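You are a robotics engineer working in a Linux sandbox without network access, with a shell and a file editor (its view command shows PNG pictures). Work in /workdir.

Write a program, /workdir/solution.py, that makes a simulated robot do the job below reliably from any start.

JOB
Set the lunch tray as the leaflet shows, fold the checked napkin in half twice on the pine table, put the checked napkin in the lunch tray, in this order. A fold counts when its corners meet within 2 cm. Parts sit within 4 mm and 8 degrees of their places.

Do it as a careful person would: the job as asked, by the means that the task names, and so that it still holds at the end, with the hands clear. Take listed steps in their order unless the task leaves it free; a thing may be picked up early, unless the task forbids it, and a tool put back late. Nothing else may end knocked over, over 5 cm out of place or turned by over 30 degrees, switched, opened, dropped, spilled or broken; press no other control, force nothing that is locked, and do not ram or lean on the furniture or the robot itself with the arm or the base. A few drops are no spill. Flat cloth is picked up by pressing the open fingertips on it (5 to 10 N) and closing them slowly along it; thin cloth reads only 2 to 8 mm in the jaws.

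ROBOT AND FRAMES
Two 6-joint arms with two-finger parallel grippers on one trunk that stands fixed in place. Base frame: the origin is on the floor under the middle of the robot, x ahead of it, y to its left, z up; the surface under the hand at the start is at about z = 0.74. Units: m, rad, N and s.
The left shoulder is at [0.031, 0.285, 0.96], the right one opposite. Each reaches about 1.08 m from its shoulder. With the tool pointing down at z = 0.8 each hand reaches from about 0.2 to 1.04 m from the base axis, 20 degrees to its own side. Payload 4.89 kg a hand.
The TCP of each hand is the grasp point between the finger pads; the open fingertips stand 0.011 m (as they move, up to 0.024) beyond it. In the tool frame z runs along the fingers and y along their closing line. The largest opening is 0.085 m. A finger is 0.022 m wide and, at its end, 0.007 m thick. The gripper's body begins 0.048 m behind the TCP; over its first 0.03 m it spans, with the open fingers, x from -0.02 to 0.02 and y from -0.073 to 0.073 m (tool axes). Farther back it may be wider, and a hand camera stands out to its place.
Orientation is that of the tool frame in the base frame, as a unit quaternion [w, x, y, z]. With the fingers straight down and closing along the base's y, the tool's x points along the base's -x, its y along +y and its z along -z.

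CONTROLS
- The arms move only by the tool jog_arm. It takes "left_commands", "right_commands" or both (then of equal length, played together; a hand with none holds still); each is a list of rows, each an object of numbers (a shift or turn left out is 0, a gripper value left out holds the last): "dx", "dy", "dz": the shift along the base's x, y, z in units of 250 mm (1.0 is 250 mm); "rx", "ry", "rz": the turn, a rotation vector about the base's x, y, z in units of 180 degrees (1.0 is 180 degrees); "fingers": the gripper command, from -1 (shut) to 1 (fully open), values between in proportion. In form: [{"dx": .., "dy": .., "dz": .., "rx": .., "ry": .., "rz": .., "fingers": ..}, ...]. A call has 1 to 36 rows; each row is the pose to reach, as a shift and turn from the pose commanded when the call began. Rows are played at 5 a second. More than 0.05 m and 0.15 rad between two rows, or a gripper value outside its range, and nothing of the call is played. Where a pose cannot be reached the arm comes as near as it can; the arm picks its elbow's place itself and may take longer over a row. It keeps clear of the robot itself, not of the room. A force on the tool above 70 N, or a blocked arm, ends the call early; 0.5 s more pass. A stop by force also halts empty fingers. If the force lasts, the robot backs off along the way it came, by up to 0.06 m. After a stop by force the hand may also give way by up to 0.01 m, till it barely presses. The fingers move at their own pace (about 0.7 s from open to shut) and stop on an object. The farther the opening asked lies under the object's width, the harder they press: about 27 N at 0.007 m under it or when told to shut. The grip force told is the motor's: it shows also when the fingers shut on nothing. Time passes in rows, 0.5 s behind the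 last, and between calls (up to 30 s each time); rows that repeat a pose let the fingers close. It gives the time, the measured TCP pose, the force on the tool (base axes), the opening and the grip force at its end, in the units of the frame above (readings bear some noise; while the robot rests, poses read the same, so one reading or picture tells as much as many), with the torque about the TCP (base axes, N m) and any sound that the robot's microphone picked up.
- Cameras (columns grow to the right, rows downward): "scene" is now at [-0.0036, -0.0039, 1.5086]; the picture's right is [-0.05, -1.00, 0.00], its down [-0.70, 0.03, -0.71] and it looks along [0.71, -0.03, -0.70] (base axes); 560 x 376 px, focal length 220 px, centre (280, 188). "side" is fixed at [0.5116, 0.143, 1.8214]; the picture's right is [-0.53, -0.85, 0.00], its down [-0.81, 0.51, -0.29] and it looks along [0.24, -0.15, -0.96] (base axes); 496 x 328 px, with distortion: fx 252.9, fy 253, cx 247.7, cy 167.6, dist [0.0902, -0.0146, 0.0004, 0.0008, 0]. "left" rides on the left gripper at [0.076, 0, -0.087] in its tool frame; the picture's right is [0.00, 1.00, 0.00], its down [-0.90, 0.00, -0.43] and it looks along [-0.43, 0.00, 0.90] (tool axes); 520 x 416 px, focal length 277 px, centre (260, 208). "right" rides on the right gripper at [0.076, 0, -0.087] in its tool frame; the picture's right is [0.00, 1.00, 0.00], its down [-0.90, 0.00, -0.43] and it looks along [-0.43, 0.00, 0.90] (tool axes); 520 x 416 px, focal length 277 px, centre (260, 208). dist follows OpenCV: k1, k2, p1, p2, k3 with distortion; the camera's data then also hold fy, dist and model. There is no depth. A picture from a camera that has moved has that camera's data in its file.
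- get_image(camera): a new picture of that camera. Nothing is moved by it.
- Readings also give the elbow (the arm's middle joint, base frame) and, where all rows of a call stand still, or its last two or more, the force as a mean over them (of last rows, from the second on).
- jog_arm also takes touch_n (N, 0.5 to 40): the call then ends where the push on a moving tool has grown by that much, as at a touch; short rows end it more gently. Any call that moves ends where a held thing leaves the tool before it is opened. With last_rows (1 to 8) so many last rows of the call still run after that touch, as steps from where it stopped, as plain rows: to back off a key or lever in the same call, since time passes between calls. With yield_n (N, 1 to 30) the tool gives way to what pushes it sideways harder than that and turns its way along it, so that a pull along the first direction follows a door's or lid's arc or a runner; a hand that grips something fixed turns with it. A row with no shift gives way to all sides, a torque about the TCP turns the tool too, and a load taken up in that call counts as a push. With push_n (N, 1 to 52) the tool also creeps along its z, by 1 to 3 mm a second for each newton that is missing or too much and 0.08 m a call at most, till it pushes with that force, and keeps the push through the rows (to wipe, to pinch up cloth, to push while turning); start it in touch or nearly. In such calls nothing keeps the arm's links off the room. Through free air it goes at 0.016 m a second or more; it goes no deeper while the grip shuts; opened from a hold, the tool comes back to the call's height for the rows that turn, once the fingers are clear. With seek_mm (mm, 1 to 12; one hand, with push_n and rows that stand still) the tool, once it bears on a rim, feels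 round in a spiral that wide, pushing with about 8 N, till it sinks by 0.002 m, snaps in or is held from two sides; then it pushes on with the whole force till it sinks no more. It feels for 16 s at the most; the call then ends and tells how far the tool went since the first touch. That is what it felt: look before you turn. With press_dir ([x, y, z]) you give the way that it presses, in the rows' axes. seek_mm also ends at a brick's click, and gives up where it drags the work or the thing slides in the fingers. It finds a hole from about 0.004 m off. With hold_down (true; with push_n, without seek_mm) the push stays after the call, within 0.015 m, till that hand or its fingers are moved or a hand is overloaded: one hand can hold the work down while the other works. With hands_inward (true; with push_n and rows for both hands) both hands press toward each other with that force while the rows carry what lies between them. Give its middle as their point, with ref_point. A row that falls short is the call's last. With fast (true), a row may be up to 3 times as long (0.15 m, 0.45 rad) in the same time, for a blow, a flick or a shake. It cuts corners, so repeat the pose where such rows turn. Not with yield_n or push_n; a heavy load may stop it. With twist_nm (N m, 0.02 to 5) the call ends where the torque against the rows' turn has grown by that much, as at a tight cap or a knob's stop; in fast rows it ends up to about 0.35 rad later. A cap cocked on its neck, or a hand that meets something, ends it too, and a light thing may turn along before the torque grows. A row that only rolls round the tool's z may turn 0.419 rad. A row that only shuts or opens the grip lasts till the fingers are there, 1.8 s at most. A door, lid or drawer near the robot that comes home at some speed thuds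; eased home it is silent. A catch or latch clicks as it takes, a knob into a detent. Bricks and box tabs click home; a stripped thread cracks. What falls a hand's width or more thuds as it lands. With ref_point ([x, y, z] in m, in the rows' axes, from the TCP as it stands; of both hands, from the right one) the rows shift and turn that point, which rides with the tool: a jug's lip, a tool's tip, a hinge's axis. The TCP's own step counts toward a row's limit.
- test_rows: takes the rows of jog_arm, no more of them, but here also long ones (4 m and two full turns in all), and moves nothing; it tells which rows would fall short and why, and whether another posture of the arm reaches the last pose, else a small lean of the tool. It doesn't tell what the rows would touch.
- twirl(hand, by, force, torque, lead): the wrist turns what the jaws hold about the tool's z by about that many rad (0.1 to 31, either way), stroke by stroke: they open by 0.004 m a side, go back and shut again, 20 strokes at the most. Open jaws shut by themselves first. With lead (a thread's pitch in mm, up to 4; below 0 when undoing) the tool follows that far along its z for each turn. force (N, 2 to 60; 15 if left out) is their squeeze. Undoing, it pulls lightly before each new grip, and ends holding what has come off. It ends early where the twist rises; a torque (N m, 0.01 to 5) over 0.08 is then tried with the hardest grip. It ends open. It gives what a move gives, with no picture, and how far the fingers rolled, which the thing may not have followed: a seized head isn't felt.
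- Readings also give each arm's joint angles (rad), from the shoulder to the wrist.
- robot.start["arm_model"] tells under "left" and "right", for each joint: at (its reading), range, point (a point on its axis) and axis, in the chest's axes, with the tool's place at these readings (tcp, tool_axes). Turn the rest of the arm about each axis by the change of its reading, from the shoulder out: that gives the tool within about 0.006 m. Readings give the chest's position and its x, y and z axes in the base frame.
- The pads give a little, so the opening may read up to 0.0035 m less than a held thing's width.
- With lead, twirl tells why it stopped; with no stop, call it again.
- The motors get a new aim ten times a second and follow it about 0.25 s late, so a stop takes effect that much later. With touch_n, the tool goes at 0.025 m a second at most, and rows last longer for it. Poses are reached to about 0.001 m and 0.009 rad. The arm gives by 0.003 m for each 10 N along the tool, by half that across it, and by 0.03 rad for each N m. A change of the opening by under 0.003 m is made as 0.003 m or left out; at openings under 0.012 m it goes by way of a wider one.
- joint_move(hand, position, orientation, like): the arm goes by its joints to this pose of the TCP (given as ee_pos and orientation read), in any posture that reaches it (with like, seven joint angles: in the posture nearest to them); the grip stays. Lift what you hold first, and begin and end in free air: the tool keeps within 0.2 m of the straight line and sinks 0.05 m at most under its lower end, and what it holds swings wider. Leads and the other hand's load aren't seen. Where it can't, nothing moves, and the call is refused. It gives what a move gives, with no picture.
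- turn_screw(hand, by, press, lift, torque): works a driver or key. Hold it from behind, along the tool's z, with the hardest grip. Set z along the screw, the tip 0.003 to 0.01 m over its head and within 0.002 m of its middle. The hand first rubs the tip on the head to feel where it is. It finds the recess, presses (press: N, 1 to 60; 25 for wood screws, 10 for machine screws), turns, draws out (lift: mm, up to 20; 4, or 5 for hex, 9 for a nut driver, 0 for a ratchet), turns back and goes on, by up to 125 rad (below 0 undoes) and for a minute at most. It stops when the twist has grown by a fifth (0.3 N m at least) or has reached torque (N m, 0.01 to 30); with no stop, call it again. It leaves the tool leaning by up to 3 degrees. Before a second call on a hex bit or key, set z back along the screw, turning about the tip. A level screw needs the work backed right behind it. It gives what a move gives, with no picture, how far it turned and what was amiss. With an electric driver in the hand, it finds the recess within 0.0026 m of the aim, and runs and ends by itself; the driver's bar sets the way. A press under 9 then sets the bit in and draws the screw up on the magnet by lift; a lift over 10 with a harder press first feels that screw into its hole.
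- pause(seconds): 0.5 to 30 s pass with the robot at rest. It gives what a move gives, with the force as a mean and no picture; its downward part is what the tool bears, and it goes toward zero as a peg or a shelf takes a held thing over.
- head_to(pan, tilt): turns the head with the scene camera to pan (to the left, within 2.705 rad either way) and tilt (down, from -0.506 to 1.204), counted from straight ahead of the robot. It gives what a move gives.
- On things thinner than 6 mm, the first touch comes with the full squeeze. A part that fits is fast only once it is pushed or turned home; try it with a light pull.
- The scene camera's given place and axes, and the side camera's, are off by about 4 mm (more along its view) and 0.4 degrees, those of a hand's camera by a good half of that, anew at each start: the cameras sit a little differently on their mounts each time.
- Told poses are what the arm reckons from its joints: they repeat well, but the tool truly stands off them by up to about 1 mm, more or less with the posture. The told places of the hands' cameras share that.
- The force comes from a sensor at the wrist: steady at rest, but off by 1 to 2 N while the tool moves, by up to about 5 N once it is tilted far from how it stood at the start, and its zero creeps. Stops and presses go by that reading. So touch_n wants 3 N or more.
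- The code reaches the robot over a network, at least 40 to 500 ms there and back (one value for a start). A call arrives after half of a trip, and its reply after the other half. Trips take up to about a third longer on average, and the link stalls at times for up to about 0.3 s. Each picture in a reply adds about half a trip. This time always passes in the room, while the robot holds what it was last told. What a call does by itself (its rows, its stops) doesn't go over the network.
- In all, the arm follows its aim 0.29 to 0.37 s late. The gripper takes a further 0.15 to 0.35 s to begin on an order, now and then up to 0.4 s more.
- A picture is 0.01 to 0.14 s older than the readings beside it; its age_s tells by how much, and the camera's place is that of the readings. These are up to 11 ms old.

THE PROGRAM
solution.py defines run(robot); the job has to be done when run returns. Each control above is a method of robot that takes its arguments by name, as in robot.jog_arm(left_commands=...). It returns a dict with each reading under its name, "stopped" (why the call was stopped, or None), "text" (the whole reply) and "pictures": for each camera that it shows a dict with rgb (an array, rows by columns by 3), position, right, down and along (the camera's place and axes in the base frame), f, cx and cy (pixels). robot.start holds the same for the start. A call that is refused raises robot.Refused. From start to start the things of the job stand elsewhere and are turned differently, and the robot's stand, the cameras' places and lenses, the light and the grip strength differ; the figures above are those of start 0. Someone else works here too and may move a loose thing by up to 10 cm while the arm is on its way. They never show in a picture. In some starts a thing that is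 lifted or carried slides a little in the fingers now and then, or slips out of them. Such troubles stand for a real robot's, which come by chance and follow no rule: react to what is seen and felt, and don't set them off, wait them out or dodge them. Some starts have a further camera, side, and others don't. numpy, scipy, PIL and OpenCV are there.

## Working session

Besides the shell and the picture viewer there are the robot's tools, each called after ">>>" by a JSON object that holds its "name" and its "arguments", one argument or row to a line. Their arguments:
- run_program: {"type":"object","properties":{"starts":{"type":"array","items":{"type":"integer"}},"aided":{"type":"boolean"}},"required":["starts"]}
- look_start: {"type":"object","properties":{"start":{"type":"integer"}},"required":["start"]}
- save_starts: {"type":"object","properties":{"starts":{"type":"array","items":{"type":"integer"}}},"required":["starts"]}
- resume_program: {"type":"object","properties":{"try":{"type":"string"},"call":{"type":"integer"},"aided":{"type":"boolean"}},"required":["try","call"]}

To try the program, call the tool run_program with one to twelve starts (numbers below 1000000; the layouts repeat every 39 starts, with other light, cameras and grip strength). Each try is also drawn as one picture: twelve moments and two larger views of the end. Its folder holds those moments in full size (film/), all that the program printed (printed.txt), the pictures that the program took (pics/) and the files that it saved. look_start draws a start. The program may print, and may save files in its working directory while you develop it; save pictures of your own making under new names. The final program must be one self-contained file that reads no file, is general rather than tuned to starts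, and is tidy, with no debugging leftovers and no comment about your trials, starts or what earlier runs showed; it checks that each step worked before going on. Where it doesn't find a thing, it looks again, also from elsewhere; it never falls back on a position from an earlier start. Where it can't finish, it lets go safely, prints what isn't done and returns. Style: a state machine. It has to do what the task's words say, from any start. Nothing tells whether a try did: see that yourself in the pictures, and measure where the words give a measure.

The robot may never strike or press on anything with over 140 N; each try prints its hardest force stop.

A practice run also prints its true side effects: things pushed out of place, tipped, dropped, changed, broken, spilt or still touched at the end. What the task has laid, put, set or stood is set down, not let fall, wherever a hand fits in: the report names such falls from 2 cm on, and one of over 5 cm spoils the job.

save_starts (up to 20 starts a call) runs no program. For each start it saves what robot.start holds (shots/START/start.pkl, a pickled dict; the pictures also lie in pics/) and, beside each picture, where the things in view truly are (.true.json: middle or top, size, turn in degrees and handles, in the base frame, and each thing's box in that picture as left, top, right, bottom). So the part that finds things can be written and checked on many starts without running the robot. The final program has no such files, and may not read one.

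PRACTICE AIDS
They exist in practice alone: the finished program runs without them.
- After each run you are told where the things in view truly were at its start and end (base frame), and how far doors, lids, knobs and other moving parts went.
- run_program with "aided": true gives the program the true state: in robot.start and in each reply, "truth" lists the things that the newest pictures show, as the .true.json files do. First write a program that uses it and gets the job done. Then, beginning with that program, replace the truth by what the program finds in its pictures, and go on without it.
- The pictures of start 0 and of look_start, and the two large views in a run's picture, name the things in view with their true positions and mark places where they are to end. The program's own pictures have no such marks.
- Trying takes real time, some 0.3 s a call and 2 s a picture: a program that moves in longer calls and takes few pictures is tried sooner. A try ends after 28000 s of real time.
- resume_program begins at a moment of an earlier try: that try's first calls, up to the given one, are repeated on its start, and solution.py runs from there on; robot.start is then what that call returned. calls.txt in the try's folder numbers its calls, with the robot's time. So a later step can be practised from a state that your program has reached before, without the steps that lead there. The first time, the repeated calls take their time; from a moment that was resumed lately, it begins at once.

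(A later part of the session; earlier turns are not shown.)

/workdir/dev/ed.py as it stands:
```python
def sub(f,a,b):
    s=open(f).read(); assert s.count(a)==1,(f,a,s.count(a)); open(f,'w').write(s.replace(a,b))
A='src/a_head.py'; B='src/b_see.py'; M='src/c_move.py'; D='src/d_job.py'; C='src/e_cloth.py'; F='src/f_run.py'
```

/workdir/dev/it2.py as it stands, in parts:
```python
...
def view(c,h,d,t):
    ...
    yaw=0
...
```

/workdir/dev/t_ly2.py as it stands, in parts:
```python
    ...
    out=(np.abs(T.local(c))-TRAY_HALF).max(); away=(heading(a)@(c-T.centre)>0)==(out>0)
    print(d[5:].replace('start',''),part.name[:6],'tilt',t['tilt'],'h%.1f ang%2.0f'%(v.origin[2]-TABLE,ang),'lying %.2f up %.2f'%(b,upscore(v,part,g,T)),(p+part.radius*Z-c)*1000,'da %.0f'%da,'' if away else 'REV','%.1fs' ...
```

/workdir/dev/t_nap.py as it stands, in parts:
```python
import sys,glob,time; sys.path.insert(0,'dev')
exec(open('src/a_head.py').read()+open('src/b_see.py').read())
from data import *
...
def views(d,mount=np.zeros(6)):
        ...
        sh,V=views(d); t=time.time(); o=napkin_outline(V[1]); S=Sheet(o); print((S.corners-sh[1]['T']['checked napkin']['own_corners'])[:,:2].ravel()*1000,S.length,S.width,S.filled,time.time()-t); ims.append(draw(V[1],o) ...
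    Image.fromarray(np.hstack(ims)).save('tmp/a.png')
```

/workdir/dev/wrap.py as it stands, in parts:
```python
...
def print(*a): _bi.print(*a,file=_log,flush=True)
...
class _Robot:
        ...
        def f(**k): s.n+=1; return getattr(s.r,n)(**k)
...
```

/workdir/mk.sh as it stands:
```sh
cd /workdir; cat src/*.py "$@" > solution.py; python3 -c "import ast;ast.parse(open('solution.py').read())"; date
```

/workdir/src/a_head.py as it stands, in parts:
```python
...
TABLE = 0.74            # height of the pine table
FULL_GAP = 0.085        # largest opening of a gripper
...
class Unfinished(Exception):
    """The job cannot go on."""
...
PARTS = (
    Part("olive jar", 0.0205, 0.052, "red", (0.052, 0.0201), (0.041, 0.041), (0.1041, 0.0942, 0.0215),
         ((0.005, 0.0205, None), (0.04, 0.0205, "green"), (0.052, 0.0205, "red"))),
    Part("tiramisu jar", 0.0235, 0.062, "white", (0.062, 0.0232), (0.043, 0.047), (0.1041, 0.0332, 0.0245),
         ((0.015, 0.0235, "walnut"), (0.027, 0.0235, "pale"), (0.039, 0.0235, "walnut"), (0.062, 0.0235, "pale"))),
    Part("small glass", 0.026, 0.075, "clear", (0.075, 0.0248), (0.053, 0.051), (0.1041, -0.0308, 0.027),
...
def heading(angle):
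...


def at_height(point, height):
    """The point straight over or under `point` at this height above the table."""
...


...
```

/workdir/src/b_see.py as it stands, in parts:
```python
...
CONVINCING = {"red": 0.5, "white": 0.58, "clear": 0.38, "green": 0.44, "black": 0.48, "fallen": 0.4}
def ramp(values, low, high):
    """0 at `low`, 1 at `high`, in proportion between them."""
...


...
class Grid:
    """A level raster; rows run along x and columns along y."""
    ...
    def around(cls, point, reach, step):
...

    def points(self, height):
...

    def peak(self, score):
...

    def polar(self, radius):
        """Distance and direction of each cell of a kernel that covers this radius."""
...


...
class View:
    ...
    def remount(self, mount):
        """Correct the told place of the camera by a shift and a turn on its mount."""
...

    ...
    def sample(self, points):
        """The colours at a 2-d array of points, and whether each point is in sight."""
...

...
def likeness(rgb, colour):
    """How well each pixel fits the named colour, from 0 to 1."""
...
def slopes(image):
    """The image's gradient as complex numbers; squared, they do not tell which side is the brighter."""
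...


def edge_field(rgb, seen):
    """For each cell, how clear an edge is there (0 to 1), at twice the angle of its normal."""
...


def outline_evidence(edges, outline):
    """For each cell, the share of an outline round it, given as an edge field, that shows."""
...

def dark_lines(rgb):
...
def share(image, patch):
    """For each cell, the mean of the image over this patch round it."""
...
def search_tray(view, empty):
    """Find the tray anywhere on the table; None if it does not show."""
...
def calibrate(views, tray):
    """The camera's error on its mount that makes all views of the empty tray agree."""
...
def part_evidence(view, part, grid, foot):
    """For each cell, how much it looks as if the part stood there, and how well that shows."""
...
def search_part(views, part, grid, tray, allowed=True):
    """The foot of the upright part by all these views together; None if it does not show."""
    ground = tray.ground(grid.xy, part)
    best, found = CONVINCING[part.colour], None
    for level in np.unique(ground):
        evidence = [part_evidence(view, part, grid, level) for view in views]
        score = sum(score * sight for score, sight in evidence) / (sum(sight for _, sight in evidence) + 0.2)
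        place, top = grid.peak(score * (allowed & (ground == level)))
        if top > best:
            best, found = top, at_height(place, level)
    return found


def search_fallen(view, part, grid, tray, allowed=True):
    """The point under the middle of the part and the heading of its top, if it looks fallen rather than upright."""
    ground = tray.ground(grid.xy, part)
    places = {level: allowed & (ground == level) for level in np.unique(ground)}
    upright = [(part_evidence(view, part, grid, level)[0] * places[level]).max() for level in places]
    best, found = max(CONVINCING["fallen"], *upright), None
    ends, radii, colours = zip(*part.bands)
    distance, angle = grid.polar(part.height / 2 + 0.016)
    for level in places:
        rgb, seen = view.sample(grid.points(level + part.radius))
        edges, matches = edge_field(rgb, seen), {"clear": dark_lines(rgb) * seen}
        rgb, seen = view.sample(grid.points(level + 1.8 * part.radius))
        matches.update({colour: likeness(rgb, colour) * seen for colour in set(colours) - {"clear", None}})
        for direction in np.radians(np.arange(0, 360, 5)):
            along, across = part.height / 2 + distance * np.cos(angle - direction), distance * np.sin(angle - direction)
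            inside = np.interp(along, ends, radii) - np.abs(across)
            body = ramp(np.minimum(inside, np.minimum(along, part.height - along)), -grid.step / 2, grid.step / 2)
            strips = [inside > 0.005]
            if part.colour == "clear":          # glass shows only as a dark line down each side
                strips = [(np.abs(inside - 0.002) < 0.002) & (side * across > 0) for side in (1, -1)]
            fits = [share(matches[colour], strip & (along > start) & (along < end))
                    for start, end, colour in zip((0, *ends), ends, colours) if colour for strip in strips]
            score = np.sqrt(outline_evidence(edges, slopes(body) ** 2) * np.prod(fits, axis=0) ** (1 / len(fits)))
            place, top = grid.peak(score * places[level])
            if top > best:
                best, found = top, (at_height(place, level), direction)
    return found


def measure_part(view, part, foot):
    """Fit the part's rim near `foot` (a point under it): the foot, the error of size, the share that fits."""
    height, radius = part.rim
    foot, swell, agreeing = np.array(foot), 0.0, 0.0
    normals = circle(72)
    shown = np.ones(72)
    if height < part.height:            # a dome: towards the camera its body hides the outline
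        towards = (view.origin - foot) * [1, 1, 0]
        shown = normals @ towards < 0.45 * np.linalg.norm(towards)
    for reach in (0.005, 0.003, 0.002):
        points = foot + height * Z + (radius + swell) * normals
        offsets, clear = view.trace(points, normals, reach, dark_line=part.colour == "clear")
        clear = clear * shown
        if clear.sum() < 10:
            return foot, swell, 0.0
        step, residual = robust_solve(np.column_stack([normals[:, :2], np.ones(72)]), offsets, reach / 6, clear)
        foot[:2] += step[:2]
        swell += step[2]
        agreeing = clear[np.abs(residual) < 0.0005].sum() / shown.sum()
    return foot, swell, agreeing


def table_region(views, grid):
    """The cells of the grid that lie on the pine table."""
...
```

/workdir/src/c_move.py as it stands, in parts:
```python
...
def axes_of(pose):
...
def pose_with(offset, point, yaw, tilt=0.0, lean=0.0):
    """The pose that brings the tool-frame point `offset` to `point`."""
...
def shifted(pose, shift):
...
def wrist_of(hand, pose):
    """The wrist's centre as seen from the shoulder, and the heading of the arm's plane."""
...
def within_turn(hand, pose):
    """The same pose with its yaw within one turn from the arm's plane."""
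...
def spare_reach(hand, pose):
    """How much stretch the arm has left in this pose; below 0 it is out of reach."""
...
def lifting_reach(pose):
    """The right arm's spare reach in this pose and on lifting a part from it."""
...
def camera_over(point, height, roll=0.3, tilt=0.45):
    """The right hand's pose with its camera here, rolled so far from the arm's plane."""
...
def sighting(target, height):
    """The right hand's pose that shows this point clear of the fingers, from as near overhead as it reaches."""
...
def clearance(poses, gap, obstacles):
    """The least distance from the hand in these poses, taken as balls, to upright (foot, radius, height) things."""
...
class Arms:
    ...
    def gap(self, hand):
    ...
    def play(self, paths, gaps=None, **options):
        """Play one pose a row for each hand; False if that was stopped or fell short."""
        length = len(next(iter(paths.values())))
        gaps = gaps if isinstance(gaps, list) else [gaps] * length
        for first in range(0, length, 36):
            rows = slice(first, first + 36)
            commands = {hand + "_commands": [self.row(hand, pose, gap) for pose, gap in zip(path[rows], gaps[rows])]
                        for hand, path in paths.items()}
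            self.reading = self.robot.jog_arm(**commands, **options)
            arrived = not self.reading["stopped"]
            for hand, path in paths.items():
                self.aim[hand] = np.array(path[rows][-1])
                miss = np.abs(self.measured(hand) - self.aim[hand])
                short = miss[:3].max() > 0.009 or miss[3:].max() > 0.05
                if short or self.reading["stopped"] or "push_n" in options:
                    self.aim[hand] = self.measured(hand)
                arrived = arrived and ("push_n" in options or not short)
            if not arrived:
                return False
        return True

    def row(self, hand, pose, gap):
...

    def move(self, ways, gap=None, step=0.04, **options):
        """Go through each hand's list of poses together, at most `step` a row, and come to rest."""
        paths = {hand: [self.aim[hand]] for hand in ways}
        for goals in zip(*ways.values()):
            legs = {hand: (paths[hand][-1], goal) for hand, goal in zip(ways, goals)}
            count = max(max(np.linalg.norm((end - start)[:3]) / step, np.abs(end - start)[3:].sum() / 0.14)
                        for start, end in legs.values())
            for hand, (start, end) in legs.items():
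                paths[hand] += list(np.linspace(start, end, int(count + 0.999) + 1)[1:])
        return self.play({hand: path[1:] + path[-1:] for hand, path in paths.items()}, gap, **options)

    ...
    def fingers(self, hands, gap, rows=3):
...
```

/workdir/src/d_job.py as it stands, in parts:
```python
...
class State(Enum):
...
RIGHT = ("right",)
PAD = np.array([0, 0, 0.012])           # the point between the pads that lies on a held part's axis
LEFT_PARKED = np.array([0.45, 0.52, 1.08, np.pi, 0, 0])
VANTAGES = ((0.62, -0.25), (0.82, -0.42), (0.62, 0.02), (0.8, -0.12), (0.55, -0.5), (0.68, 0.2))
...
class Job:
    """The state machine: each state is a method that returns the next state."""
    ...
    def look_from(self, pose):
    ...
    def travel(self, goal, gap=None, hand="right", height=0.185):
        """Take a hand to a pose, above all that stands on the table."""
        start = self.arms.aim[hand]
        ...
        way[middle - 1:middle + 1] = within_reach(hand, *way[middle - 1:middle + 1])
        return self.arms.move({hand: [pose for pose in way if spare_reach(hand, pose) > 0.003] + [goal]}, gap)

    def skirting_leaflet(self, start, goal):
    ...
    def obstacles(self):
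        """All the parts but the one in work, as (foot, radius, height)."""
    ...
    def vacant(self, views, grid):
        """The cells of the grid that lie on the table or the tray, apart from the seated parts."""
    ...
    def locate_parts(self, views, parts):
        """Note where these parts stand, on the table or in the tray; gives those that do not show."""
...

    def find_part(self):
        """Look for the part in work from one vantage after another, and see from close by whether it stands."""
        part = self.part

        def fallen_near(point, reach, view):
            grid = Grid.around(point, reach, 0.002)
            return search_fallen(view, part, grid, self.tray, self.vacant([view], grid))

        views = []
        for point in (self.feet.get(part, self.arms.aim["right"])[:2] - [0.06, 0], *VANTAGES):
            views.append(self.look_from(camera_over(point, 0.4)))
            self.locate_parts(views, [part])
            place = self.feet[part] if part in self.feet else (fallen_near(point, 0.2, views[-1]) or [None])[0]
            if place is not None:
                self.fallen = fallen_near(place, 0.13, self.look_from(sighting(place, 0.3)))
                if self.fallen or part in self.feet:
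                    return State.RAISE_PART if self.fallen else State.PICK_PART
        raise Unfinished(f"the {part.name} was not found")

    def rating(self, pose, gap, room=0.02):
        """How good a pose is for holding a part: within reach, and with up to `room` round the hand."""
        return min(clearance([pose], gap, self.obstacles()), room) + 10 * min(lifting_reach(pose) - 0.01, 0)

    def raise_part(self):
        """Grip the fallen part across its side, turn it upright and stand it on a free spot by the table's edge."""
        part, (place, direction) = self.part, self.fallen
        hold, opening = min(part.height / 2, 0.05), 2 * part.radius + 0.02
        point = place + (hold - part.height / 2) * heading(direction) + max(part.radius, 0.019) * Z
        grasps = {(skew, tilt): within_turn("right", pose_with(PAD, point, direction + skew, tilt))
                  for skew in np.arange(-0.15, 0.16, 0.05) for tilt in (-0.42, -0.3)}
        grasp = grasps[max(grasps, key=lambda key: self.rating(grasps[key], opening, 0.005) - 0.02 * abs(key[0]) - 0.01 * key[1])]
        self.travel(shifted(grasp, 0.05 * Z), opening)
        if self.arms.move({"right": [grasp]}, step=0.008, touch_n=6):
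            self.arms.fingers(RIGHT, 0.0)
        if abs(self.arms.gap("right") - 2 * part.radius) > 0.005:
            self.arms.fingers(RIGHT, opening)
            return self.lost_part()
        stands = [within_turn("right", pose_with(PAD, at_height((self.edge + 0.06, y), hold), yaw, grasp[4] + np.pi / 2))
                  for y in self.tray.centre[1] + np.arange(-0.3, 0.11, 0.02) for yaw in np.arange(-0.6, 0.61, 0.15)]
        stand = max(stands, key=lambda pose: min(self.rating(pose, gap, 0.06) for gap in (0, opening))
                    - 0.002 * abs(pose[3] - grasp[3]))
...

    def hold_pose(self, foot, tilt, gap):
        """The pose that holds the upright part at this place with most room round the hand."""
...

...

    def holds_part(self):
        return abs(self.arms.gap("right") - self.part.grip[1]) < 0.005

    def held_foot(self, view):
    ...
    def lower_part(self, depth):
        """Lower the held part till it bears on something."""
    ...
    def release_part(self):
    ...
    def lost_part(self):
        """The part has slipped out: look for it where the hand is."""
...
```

```bash
cd /workdir && cat > dev/t_ly4.py <<'E'
import sys; sys.path.insert(0,'dev')
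from t_nap import *
part=PARTS[2]; rows=[]
CONVINCING['fallen']=0.0
src=open('src/b_see.py').read(); a=src.index('def search_fallen'); b=src.index('def measure_part')
exec(src[a:b].replace('return found','return found,best,max(upright)').replace('max(CONVINCING["fallen"], *upright)','0'))
for d in ('runs/046_start0','runs/046_start1','runs/046_start8'):
    sh,V=views(d); T=search_tray(V[0],PARTS); m,T=calibrate(V[:5],T); row=[]
    for s,v in zip(sh,V):
        if not s['tag'].startswith('FIND_PART small'): continue
        v.remount(m); c=np.array(s['T'][part.name]['centre'])
        ang=np.degrees(np.arctan(np.linalg.norm((v.origin-c)[:2])/(v.origin-c)[2]))
        if ang>35: continue
        g=Grid.around(c,0.13,0.002); f,bb,u=search_fallen(v,part,g,T)
        print(d[-6:],s['n'],'h%.1f ang %.0f'%(v.origin[2]-TABLE,ang),(f[0]-c)[:2]*1000,np.degrees(f[1]).round(),'%.2f up %.2f'%(bb,u))
        g=Grid.around(c,0.1,0.0008); rgb,seen=v.sample(g.points(c[2]-TABLE))
        row.append((np.clip(rgb*[190,150,95],0,255)*(0.5+0.5*seen[...,None]))[::-1,::-1].astype(np.uint8)[:250,:250])
    rows.append(np.hstack((row+[row[0]*0]*7)[:7]))
Image.fromarray(np.vstack(rows)).save('tmp/a.png')
E
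python3 dev/t_ly4.py
cat > dev/exp22.py <<'E'

def run(robot):
    job=Job(robot); A=job.arms
    A.move({"left":[LEFT_PARKED]},FULL_GAP)
    job.travel(camera_over((0.62,-0.25),0.4))
    first=True
    for x in (0.54,0.59,0.69):
        for y in (-0.55,-0.4,-0.25,-0.1,0.05):
            line=''
            for tilt in (1.0,1.15):
                for dl in (0.35,0.6,0.9,1.2):
                    p=pose_with(PAD,at_height((x,y),0.026),0,tilt)
                    for _ in range(8): p=pose_with(PAD,at_height((x,y),0.026),wrist_of('right',p)[1]+dl,tilt)
                    rows=[A.row('right',q,None) for q in (shifted(p,0.18*Z),p)]
                    r=robot.test_rows(right_commands=rows)
                    if first: print({k:v for k,v in r.items()}); first=False
                    t=r['text']; k='B' if 'body' in t else 'J' if 'its end' in t else 'S' if 'short' in t and 'by' in t else '.'
                    if k!='.' and 'shown' not in globals(): globals()['shown']=1; print(t)
                    line+=' %s%5.2f'%(k,p[3])
                line+=' |'
            print(x,y,line)
E
sh mk.sh dev/exp22.py
```

```text
start0 84 h0.4 ang 10 [-2. -2.] 255.0 0.54 up 0.25
start0 86 h0.3 ang 9 [2. 4.] 260.0 0.34 up 0.24
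start0 88 h0.4 ang 31 [0. 2.] 250.0 0.52 up 0.35
start0 90 h0.3 ang 8 [2. 4.] 260.0 0.33 up 0.22
start0 92 h0.4 ang 9 [0. 2.] 255.0 0.47 up 0.25
start0 94 h0.3 ang 8 [2. 4.] 260.0 0.33 up 0.21
start0 100 h0.4 ang 31 [-48.   0.] 265.0 0.19 up 0.24
start1 90 h0.4 ang 13 [0. 0.] 275.0 0.54 up 0.42
start1 92 h0.3 ang 26 [ 0. -6.] 270.0 0.66 up 0.36
start1 101 h0.4 ang 25 [-2.  8.] 265.0 0.30 up 0.35
start1 103 h0.4 ang 30 [-18.  90.] 180.0 0.33 up 0.43
start1 105 h0.4 ang 25 [-58.  66.] 0.0 0.31 up 0.30
start1 109 h0.4 ang 20 [-2.  2.] 270.0 0.62 up 0.40
start1 111 h0.3 ang 9 [ 0. 84.] 180.0 0.36 up 0.43
start8 137 h0.4 ang 13 [ 0. -2.] 270.0 0.52 up 0.34
start8 139 h0.3 ang 9 [0. 2.] 270.0 0.31 up 0.31
start8 141 h0.4 ang 27 [-88.  94.] 85.0 0.33 up 0.26
start8 143 h0.4 ang 25 [-10.  68.] 10.0 0.28 up 0.35
start8 147 h0.4 ang 19 [0. 2.] 270.0 0.64 up 0.49
start8 149 h0.3 ang 9 [-2.  0.] 265.0 0.32 up 0.32
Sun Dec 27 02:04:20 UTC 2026
```

View /workdir/tmp/a.png

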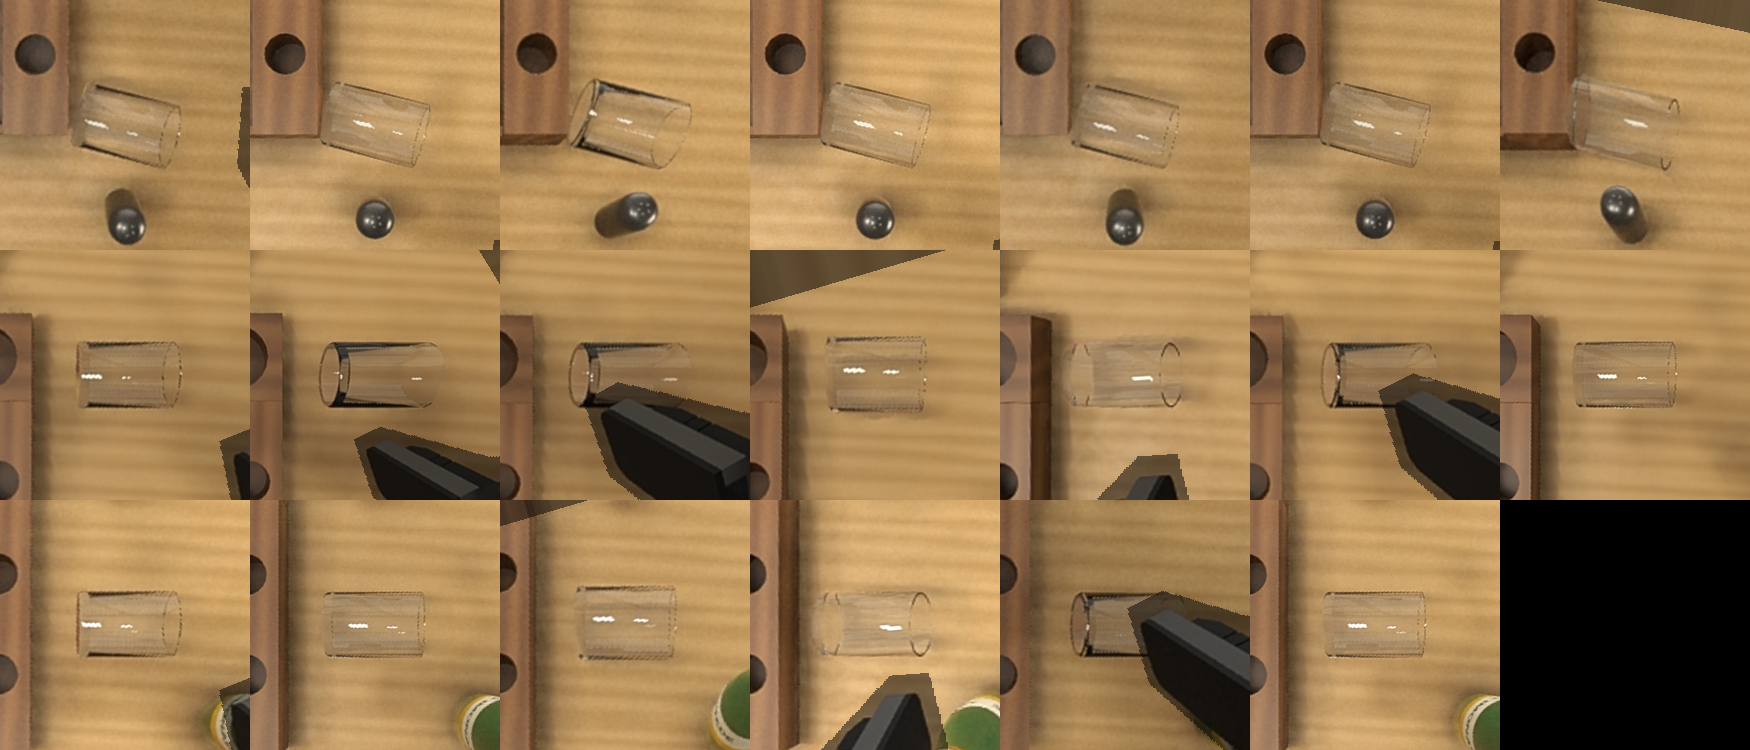

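>>> {"name": "run_program", "arguments": {
  "starts": [1],
  "aided": true
}}

```text
start 1: the program ran to its end; ended at 37 s after 122 calls; force stops 0; side effects: none; picture: runs/047_start1/film.png
truly, at the start (base frame, m): olive jar middle [0.554, -0.02, 0.766], turned -29.0 degrees; tiramisu jar middle [0.531, 0.063, 0.771], turned 170.0 degrees; small glass middle [0.855, -0.295, 0.777], turned 55.0 degrees; lemonade bottle middle [0.617, -0.249, 0.809], turned 132.0 degrees; salt cellar middle [0.57, -0.083, 0.768], turned 156.0 degrees; pepper pot middle [0.534, -0.156, 0.768], turned 136.0 degrees; checked napkin middle [0.714, 0.37, 0.74], its own corners [[0.578, 0.563, 0.741], [0.525, 0.244, 0.741], [0.843, 0.185, 0.741], [0.895, 0.504, 0.741]], 100% lying open; pine table top [0.842, 0.18, 0.74], turned -90.0 degrees; lunch tray top [0.713, -0.023, 0.746], turned -90.0 degrees; lunch tray middle [0.744, -0.045, 0.754], turned -90.0 degrees
truly, at the end (base frame, m): olive jar middle [0.554, -0.02, 0.766], turned -29.0 degrees; tiramisu jar middle [0.531, 0.063, 0.771], turned 170.0 degrees; small glass middle [0.855, -0.295, 0.777], turned 55.0 degrees; lemonade bottle middle [0.617, -0.249, 0.809], turned 132.0 degrees; salt cellar middle [0.57, -0.083, 0.768], turned 156.0 degrees; pepper pot middle [0.534, -0.156, 0.768], turned 136.0 degrees; checked napkin middle [0.714, 0.37, 0.74], its own corners [[0.578, 0.563, 0.741], [0.525, 0.244, 0.741], [0.843, 0.185, 0.741], [0.895, 0.504, 0.741]], 100% lying open; pine table top [0.842, 0.18, 0.74], turned -90.0 degrees; lunch tray top [0.713, -0.023, 0.746], turned -90.0 degrees; lunch tray middle [0.744, -0.045, 0.754], turned -90.0 degrees
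entre': [0.855, -0.295, 0.777], 'size': [0.052, 0.052, 0.075], 'yaw': 55.0, 'tilt': 0, 'foot_top_z': [0.74, 0.815]}, {'name': 'lemonade bottle', 'centre': [0.617, -0.249, 0.809], 'size': [0.048, 0.048, 0.138], 'yaw': 132.0, 'tilt': 0, 'foot_top_z': [0.74, 0.878]}, {'name': 'salt cellar', 'centre': [0.57, -0.083, 0.768], 'size': [0.03, 0.03, 0.056], 'yaw': 156.0, 'tilt': 0, 'foot_top_z': [0.74, 0.796]}, {'name': 'pepper pot', 'centre': [0.534, -0.156, 0.768], 'size': [0.03, 0.03, 0.056], 'yaw': 136.0, 'tilt': 0, 'foot_top_z': [0.74, 0.796]}, {'name': 'checked napkin', 'centre': [0.714, 0.37, 0.74], 'corners': [[0.525, 0.244, 0.741], [0.843, 0.185, 0.741], [0.895, 0.504, 0.741], [0.578, 0.563, 0.741]], 'top_z': 0.743, 'own_corners': [[0.578, 0.563, 0.741], [0.525, 0.244, 0.741], [0.843, 0.185, 0.741], [0.895, 0.504, 0.741]], 'lies_open': 1.0}, {'name': 'pine table', 'top': [0.842, 0.18, 0.74], 'size': [1.29, 0.71], 'yaw': -90.0}, {'name': 'lunch tray', 'top': [0.713, -0.023, 0.746], 'size': [0.2, 0.2], 'yaw': -90.0}, {'name': 'lunch tray', 'centre': [0.744, -0.045, 0.754], 'size': [0.26, 0.278, 0.028], 'yaw': -90.0, 'tilt': 0, 'foot_top_z': [0.74, 0.768]}], 'pictures': {}}
right hand would fall short: row 2 (row 2: the arm would meet the robot's body; short by 0.03 m and 0.0 rad; no clear posture reaches the last pose from here; it does with the tool turned by [0.035, -0.209, 0.157] rad about the base axes)
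0.54 -0.55  B-0.30 B-0.19 B-0.02 B 0.20 | B-0.22 B-0.18 B-0.05 B 0.15 |
0.54 -0.4  B-0.04 B 0.07 B 0.26 . 0.48 | B 0.01 B 0.03 B 0.22 B 0.43 |
0.54 -0.25  . 0.24 . 0.40 . 0.61 . 0.83 | . 0.17 . 0.35 . 0.57 . 0.78 |
0.54 -0.1  . 0.56 . 0.73 . 0.94 . 1.17 | . 0.54 . 0.70 . 0.91 . 1.14 |
0.54 0.05  . 0.81 . 0.99 . 1.21 . 1.46 | . 0.80 . 0.97 . 1.19 . 1.43 |
0.59 -0.55  .-0.27 .-0.12 . 0.07 . 0.30 | .-0.26 .-0.14 . 0.04 . 0.26 |
0.59 -0.4  .-0.01 . 0.13 . 0.33 . 0.56 | .-0.02 . 0.11 . 0.30 . 0.52 |
0.59 -0.25  . 0.27 . 0.43 . 0.64 . 0.87 | . 0.25 . 0.40 . 0.61 . 0.83 |
0.59 -0.1  . 0.55 . 0.72 . 0.93 . 1.17 | . 0.53 . 0.70 . 0.91 . 1.14 |
0.59 0.05  . 0.78 . 0.96 . 1.19 . 1.44 | . 0.77 . 0.94 . 1.16 . 1.41 |
0.69 -0.55  .-0.18 .-0.01 . 0.21 . 0.45 | .-0.19 .-0.03 . 0.18 . 0.42 |
0.69 -0.4  . 0.05 . 0.22 . 0.43 . 0.67 | . 0.04 . 0.20 . 0.41 . 0.64 |
0.69 -0.25  . 0.29 . 0.46 . 0.68 . 0.93 | . 0.28 . 0.44 . 0.66 . 0.90 |
0.69 -0.1  . 0.52 . 0.70 . 0.93 . 1.18 | . 0.51 . 0.69 . 0.91 . 1.15 |
0.69 0.05  . 0.72 . 0.91 . 1.15 . 1.40 | . 0.72 . 0.90 . 1.13 . 1.38 |
```

```bash
cd /workdir && head -c 700 runs/047_start1/printed.txt; echo; python3 - <<'E'
import sys; sys.path.insert(0,'dev')
from ed import *
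s=open(B).read()
a=s.index('def search_fallen'); b=s.index('def measure_part')
s=s[:a]+'''def fallen_evidence(view, part, grid, level):
    """For one heading of its top after another, how much each cell looks like the middle of the fallen part."""
    ends, radii, colours = zip(*part.bands)
    rgb, seen = view.sample(grid.points(level + part.radius))
    edges, matches = edge_field(rgb, seen), {"clear": dark_lines(rgb) * seen}
    rgb, seen = view.sample(grid.points(level + 1.8 * part.radius))
    matches.update({colour: likeness(rgb, colour) * seen for colour in set(colours) - {"clear", None}})
    distance, angle = grid.polar(part.height / 2 + 0.016)
    for direction in np.radians(np.arange(0, 360, 5)):
        along, across = part.height / 2 + distance * np.cos(angle - direction), distance * np.sin(angle - direction)
        inside = np.interp(along, ends, radii) - np.abs(across)
        body = ramp(np.minimum(inside, np.minimum(along, part.height - along)), -grid.step / 2, grid.step / 2)
        strips = [inside > 0.005]
        if part.colour == "clear":          # glass shows only as a dark line down each side
            strips = [(np.abs(inside - 0.002) < 0.002) & (side * across > 0) for side in (1, -1)]
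        fits = [share(matches[colour], strip & (along > start) & (along < end))
                for start, end, colour in zip((0, *ends), ends, colours) if colour for strip in strips]
        yield direction, np.sqrt(outline_evidence(edges, slopes(body) ** 2) * np.prod(fits, axis=0) ** (1 / len(fits)))


def search_fallen(view, part, grid, tray, allowed):
    """The point under the middle of the part and the heading of its top, if it looks fallen rather than upright."""
    ground = tray.ground(grid.xy, part)
    upright = sum(part_evidence(view, part, grid, level)[0] * (ground == level) for level in np.unique(ground))
    upright = cv2.dilate(upright, np.ones((31, 31)))
    best, found = CONVINCING["fallen"], None
    for level in np.unique(ground):
        for direction, score in fallen_evidence(view, part, grid, level):
            place, top = grid.peak(score * (allowed & (ground == level) & (score > upright)))
            if top > best:
                best, found = top, (at_height(place, level), direction)
    return found


'''+s[b:]
open(B,'w').write(s)
s=open(D).read()
a=s.index('    def find_part'); b=s.index('    def hold_pose')
s=s[:a]+'''    def find_part(self):
        """Look for the part in work, upright or fallen, from one vantage after another."""
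        def fallen_near(point, reach, view):
            grid = Grid.around(point, reach, 0.002)
            return search_fallen(view, self.part, grid, self.tray, self.vacant([view], grid))

        last = self.feet.get(self.part, self.arms.aim["right"])
        views = []
        for point in (last[:2] - [0.06, 0], *VANTAGES):
            views.append(self.look_from(camera_over(point, 0.4)))
            self.fallen = fallen_near(point, 0.22, views[-1])
            if self.fallen:
                place, direction = self.fallen
                self.fallen = fallen_near(place, 0.1, self.look_from(sighting(place - 0.07 * heading(direction), 0.3)))
            if self.fallen:
                return State.RAISE_PART
            if not self.locate_parts(views, [self.part]):
                return State.PICK_PART
        raise Unfinished(f"the {self.part.name} was not found")

    def rating(self, pose, gap, room=0.02):
        """How good a pose is for holding a part: within reach, and with up to `room` round the hand."""
        return min(clearance([pose], gap, self.obstacles()), room) + 10 * min(lifting_reach(pose) - 0.01, 0)

    def standing_pose(self, hold, tilt, gap):
        """The pose that stands a part, held at this height, on the roomiest spot along the table's edge.

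        The hand lies nearly level: its wrist has to be beyond the edge and its fingers turned away from the forearm.
        """
        poses = [pose_with(PAD, at_height((self.edge + 0.06, y), hold), yaw, tilt)
                 for y in self.tray.centre[1] + np.arange(-0.3, 0.11, 0.025) for yaw in np.arange(0, 0.76, 0.25)]
        for pose in sorted(poses, key=lambda pose: -min(self.rating(pose, 0, 0.06), self.rating(pose, gap, 0.06))):
            if (pose[3] > wrist_of("right", pose)[1] + 0.3
                    and self.arms.can_reach("right", [shifted(pose, rise * Z) for rise in (0.18, -0.025)])):
                return pose
        raise Unfinished(f"there is no spot to stand the {self.part.name} on")

    def raise_part(self):
        """Grip the fallen part across its side, turn it upright and stand it on the table."""
        part, (place, direction) = self.part, self.fallen
        hold, width, tilt = min(part.height / 2, 0.05), 2 * part.radius, -0.42
        point = place + (hold - part.height / 2) * heading(direction) + max(part.radius, 0.019) * Z
        grasp = max((within_turn("right", pose_with(PAD, point, direction + skew, tilt))
                     for skew in (0, 0.06, -0.06, 0.12, -0.12)), key=lambda pose: min(spare_reach("right", pose), 0.004))
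        stand = self.standing_pose(hold, tilt + np.pi / 2, width + 0.02)
        self.travel(shifted(grasp, 0.05 * Z), width + 0.02)
        if self.arms.move({"right": [grasp]}, step=0.008, touch_n=6):
            self.arms.fingers(RIGHT, 0.0)
        if self.holds(width):
            self.travel(shifted(stand, 0.015 * Z), height=0.21)
        if not self.holds(width):
            self.arms.fingers(RIGHT, width + 0.02)
            return self.lost_part()
        self.lower_part(0.028)
        self.release_part()
        self.feet[part] = at_height(stand[:3] + axes_of(stand) @ PAD, 0)
        return State.PICK_PART

'''+s[b:]
open(D,'w').write(s)
sub(D,'''    def holds_part(self):
        return abs(self.arms.gap("right") - self.part.grip[1]) < 0.005
''','''    def holds(self, width):
        return abs(self.arms.gap("right") - width) < 0.005

    def holds_part(self):
        return self.holds(self.part.grip[1])
''')
sub(D,'''        return self.arms.move({hand: [pose for pose in way if spare_reach(hand, pose) > 0.003] + [goal]}, gap)
''','''        arrived = self.arms.move({hand: [pose for pose in way if spare_reach(hand, pose) > 0.003] + [goal]}, gap)
        if not self.arms.reading["stopped"] and np.abs(self.arms.aim[hand] - goal).max() > 0.1:
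            raise Unfinished(f"the {hand} arm cannot follow its way")
        return arrived
''')
sub(M,'''                arrived = arrived and ("push_n" in options or not short)
''','''                arrived = arrived and ("push_n" in options or not short)
            if any(cause in (self.reading["stopped"] or "") for cause in ("passed its limit", "blocked")):
                raise Unfinished("an arm has run into something")
''')
sub(M,'''    def move(self, ways''','''    def can_reach(self, hand, poses):
        rows = [self.row(hand, pose, None) for pose in poses]
        return "would fall short" not in self.robot.test_rows(**{hand + "_commands": rows})["text"]

    def move(self, ways''')
E
grep -h "STOP" runs/0[23]*/log.txt runs/04[0-3]*/log.txt | grep -oE "hand\): [a-z ]{20,40}" | sort | uniq -c
cat > dev/t_ly5.py <<'E'
import sys,time; sys.path.insert(0,'dev')
from t_nap import *
src=open('src/b_see.py').read(); a=src.index('def search_fallen'); b=src.index('def measure_part')
exec(src[a:b].replace('return found','return found,best'))
part=PARTS[2]
for d in ('runs/046_start0','runs/046_start1','runs/046_start8'):
    sh,V=views(d); T=search_tray(V[0],PARTS); m,T=calibrate(V[:5],T)
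    for s,v in zip(sh,V):
        if not s['tag'].startswith('FIND_PART small'): continue
        v.remount(m); c=np.array(s['T'][part.name]['centre']); t0=time.time()
        g=Grid.around(v.origin,0.22,0.002); f,bb=search_fallen(v,part,g,T,table_region([v],g))
        print(d[-6:],s['n'],'h%.1f'%(v.origin[2]-TABLE),f and ((f[0]-c)*1000,np.degrees(f[1]).round()),'%.2f %.1fs'%(bb,time.time()-t0))
E
python3 dev/t_ly5.py
```

```text
{'stopped': None, 'text': "right hand would fall short: row 2 (row 2: the arm would meet the robot's body; short by 0.03 m and 0.0 rad; no clear posture reaches the last pose from here; it does with the tool turned by [0.035, -0.209, 0.157] rad about the base axes)", 'right hand would fall short': "row 2 (row 2: the arm would meet the robot's body; short by 0.03 m and 0.0 rad; no clear posture reaches the last pose from here; it does with the tool turned by [0.035, -0.209, 0.157] rad about the base axes)", 'truth': [{'name': 'olive jar', 'centre': [0.554, -0.02, 0.766], 'size': [0.041, 0.041, 0.052], 'yaw': -29.0, 'tilt': 0, 'foot_top_z': [0.74, 0.792]}, {'name': 'tiramisu jar', 'centre': [0
    236 hand): the force on the tool changed by as much
      6 hand): the held thing left the tool
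start0 84 h0.4 (array([ -0.1,   1.6, -26. ]), np.float64(255.0)) 0.54 2.2s
start0 86 h0.3 None 0.40 2.2s
start0 88 h0.4 (array([  0.7,   1.7, -26. ]), np.float64(250.0)) 0.51 2.1s
start0 90 h0.3 None 0.40 2.2s
start0 92 h0.4 (array([ -0.9,   1.7, -26. ]), np.float64(255.0)) 0.50 2.3s
start0 94 h0.3 None 0.40 2.2s
start0 96 h0.4 None 0.40 1.7s
start0 98 h0.4 None 0.40 2.3s
start0 100 h0.4 None 0.40 1.8s
start0 102 h0.4 None 0.40 0.6s
start1 90 h0.4 (array([ -0.3,   1.1, -26. ]), np.float64(270.0)) 0.53 2.3s
start1 92 h0.3 (array([ -1.6,   2.9, -26. ]), np.float64(270.0)) 0.66 2.3s
start1 101 h0.4 None 0.40 2.2s
start1 103 h0.4 (array([-198.6,   45.9,  -26. ]), np.float64(355.0)) 0.47 2.2s
start1 105 h0.4 None 0.40 0.6s
start1 107 h0.4 None 0.40 2.2s
start1 109 h0.4 (array([ -0.6,   2.7, -26. ]), np.float64(270.0)) 0.60 2.3s
start1 111 h0.3 None 0.40 2.4s
start1 113 h0.4 None 0.40 0.6s
start1 115 h0.4 None 0.40 2.4s
start8 137 h0.4 (array([ -0.5,  -2.4, -26. ]), np.float64(265.0)) 0.54 2.4s
start8 139 h0.3 None 0.40 2.4s
start8 141 h0.4 None 0.40 2.4s
start8 143 h0.4 None 0.40 0.6s
start8 145 h0.4 None 0.40 2.3s
start8 147 h0.4 (array([ -1. ,   1.6, -26. ]), np.float64(270.0)) 0.67 2.4s
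start8 149 h0.3 None 0.40 2.4s
start8 151 h0.4 None 0.40 0.6s
start8 153 h0.4 None 0.40 1.8s
```

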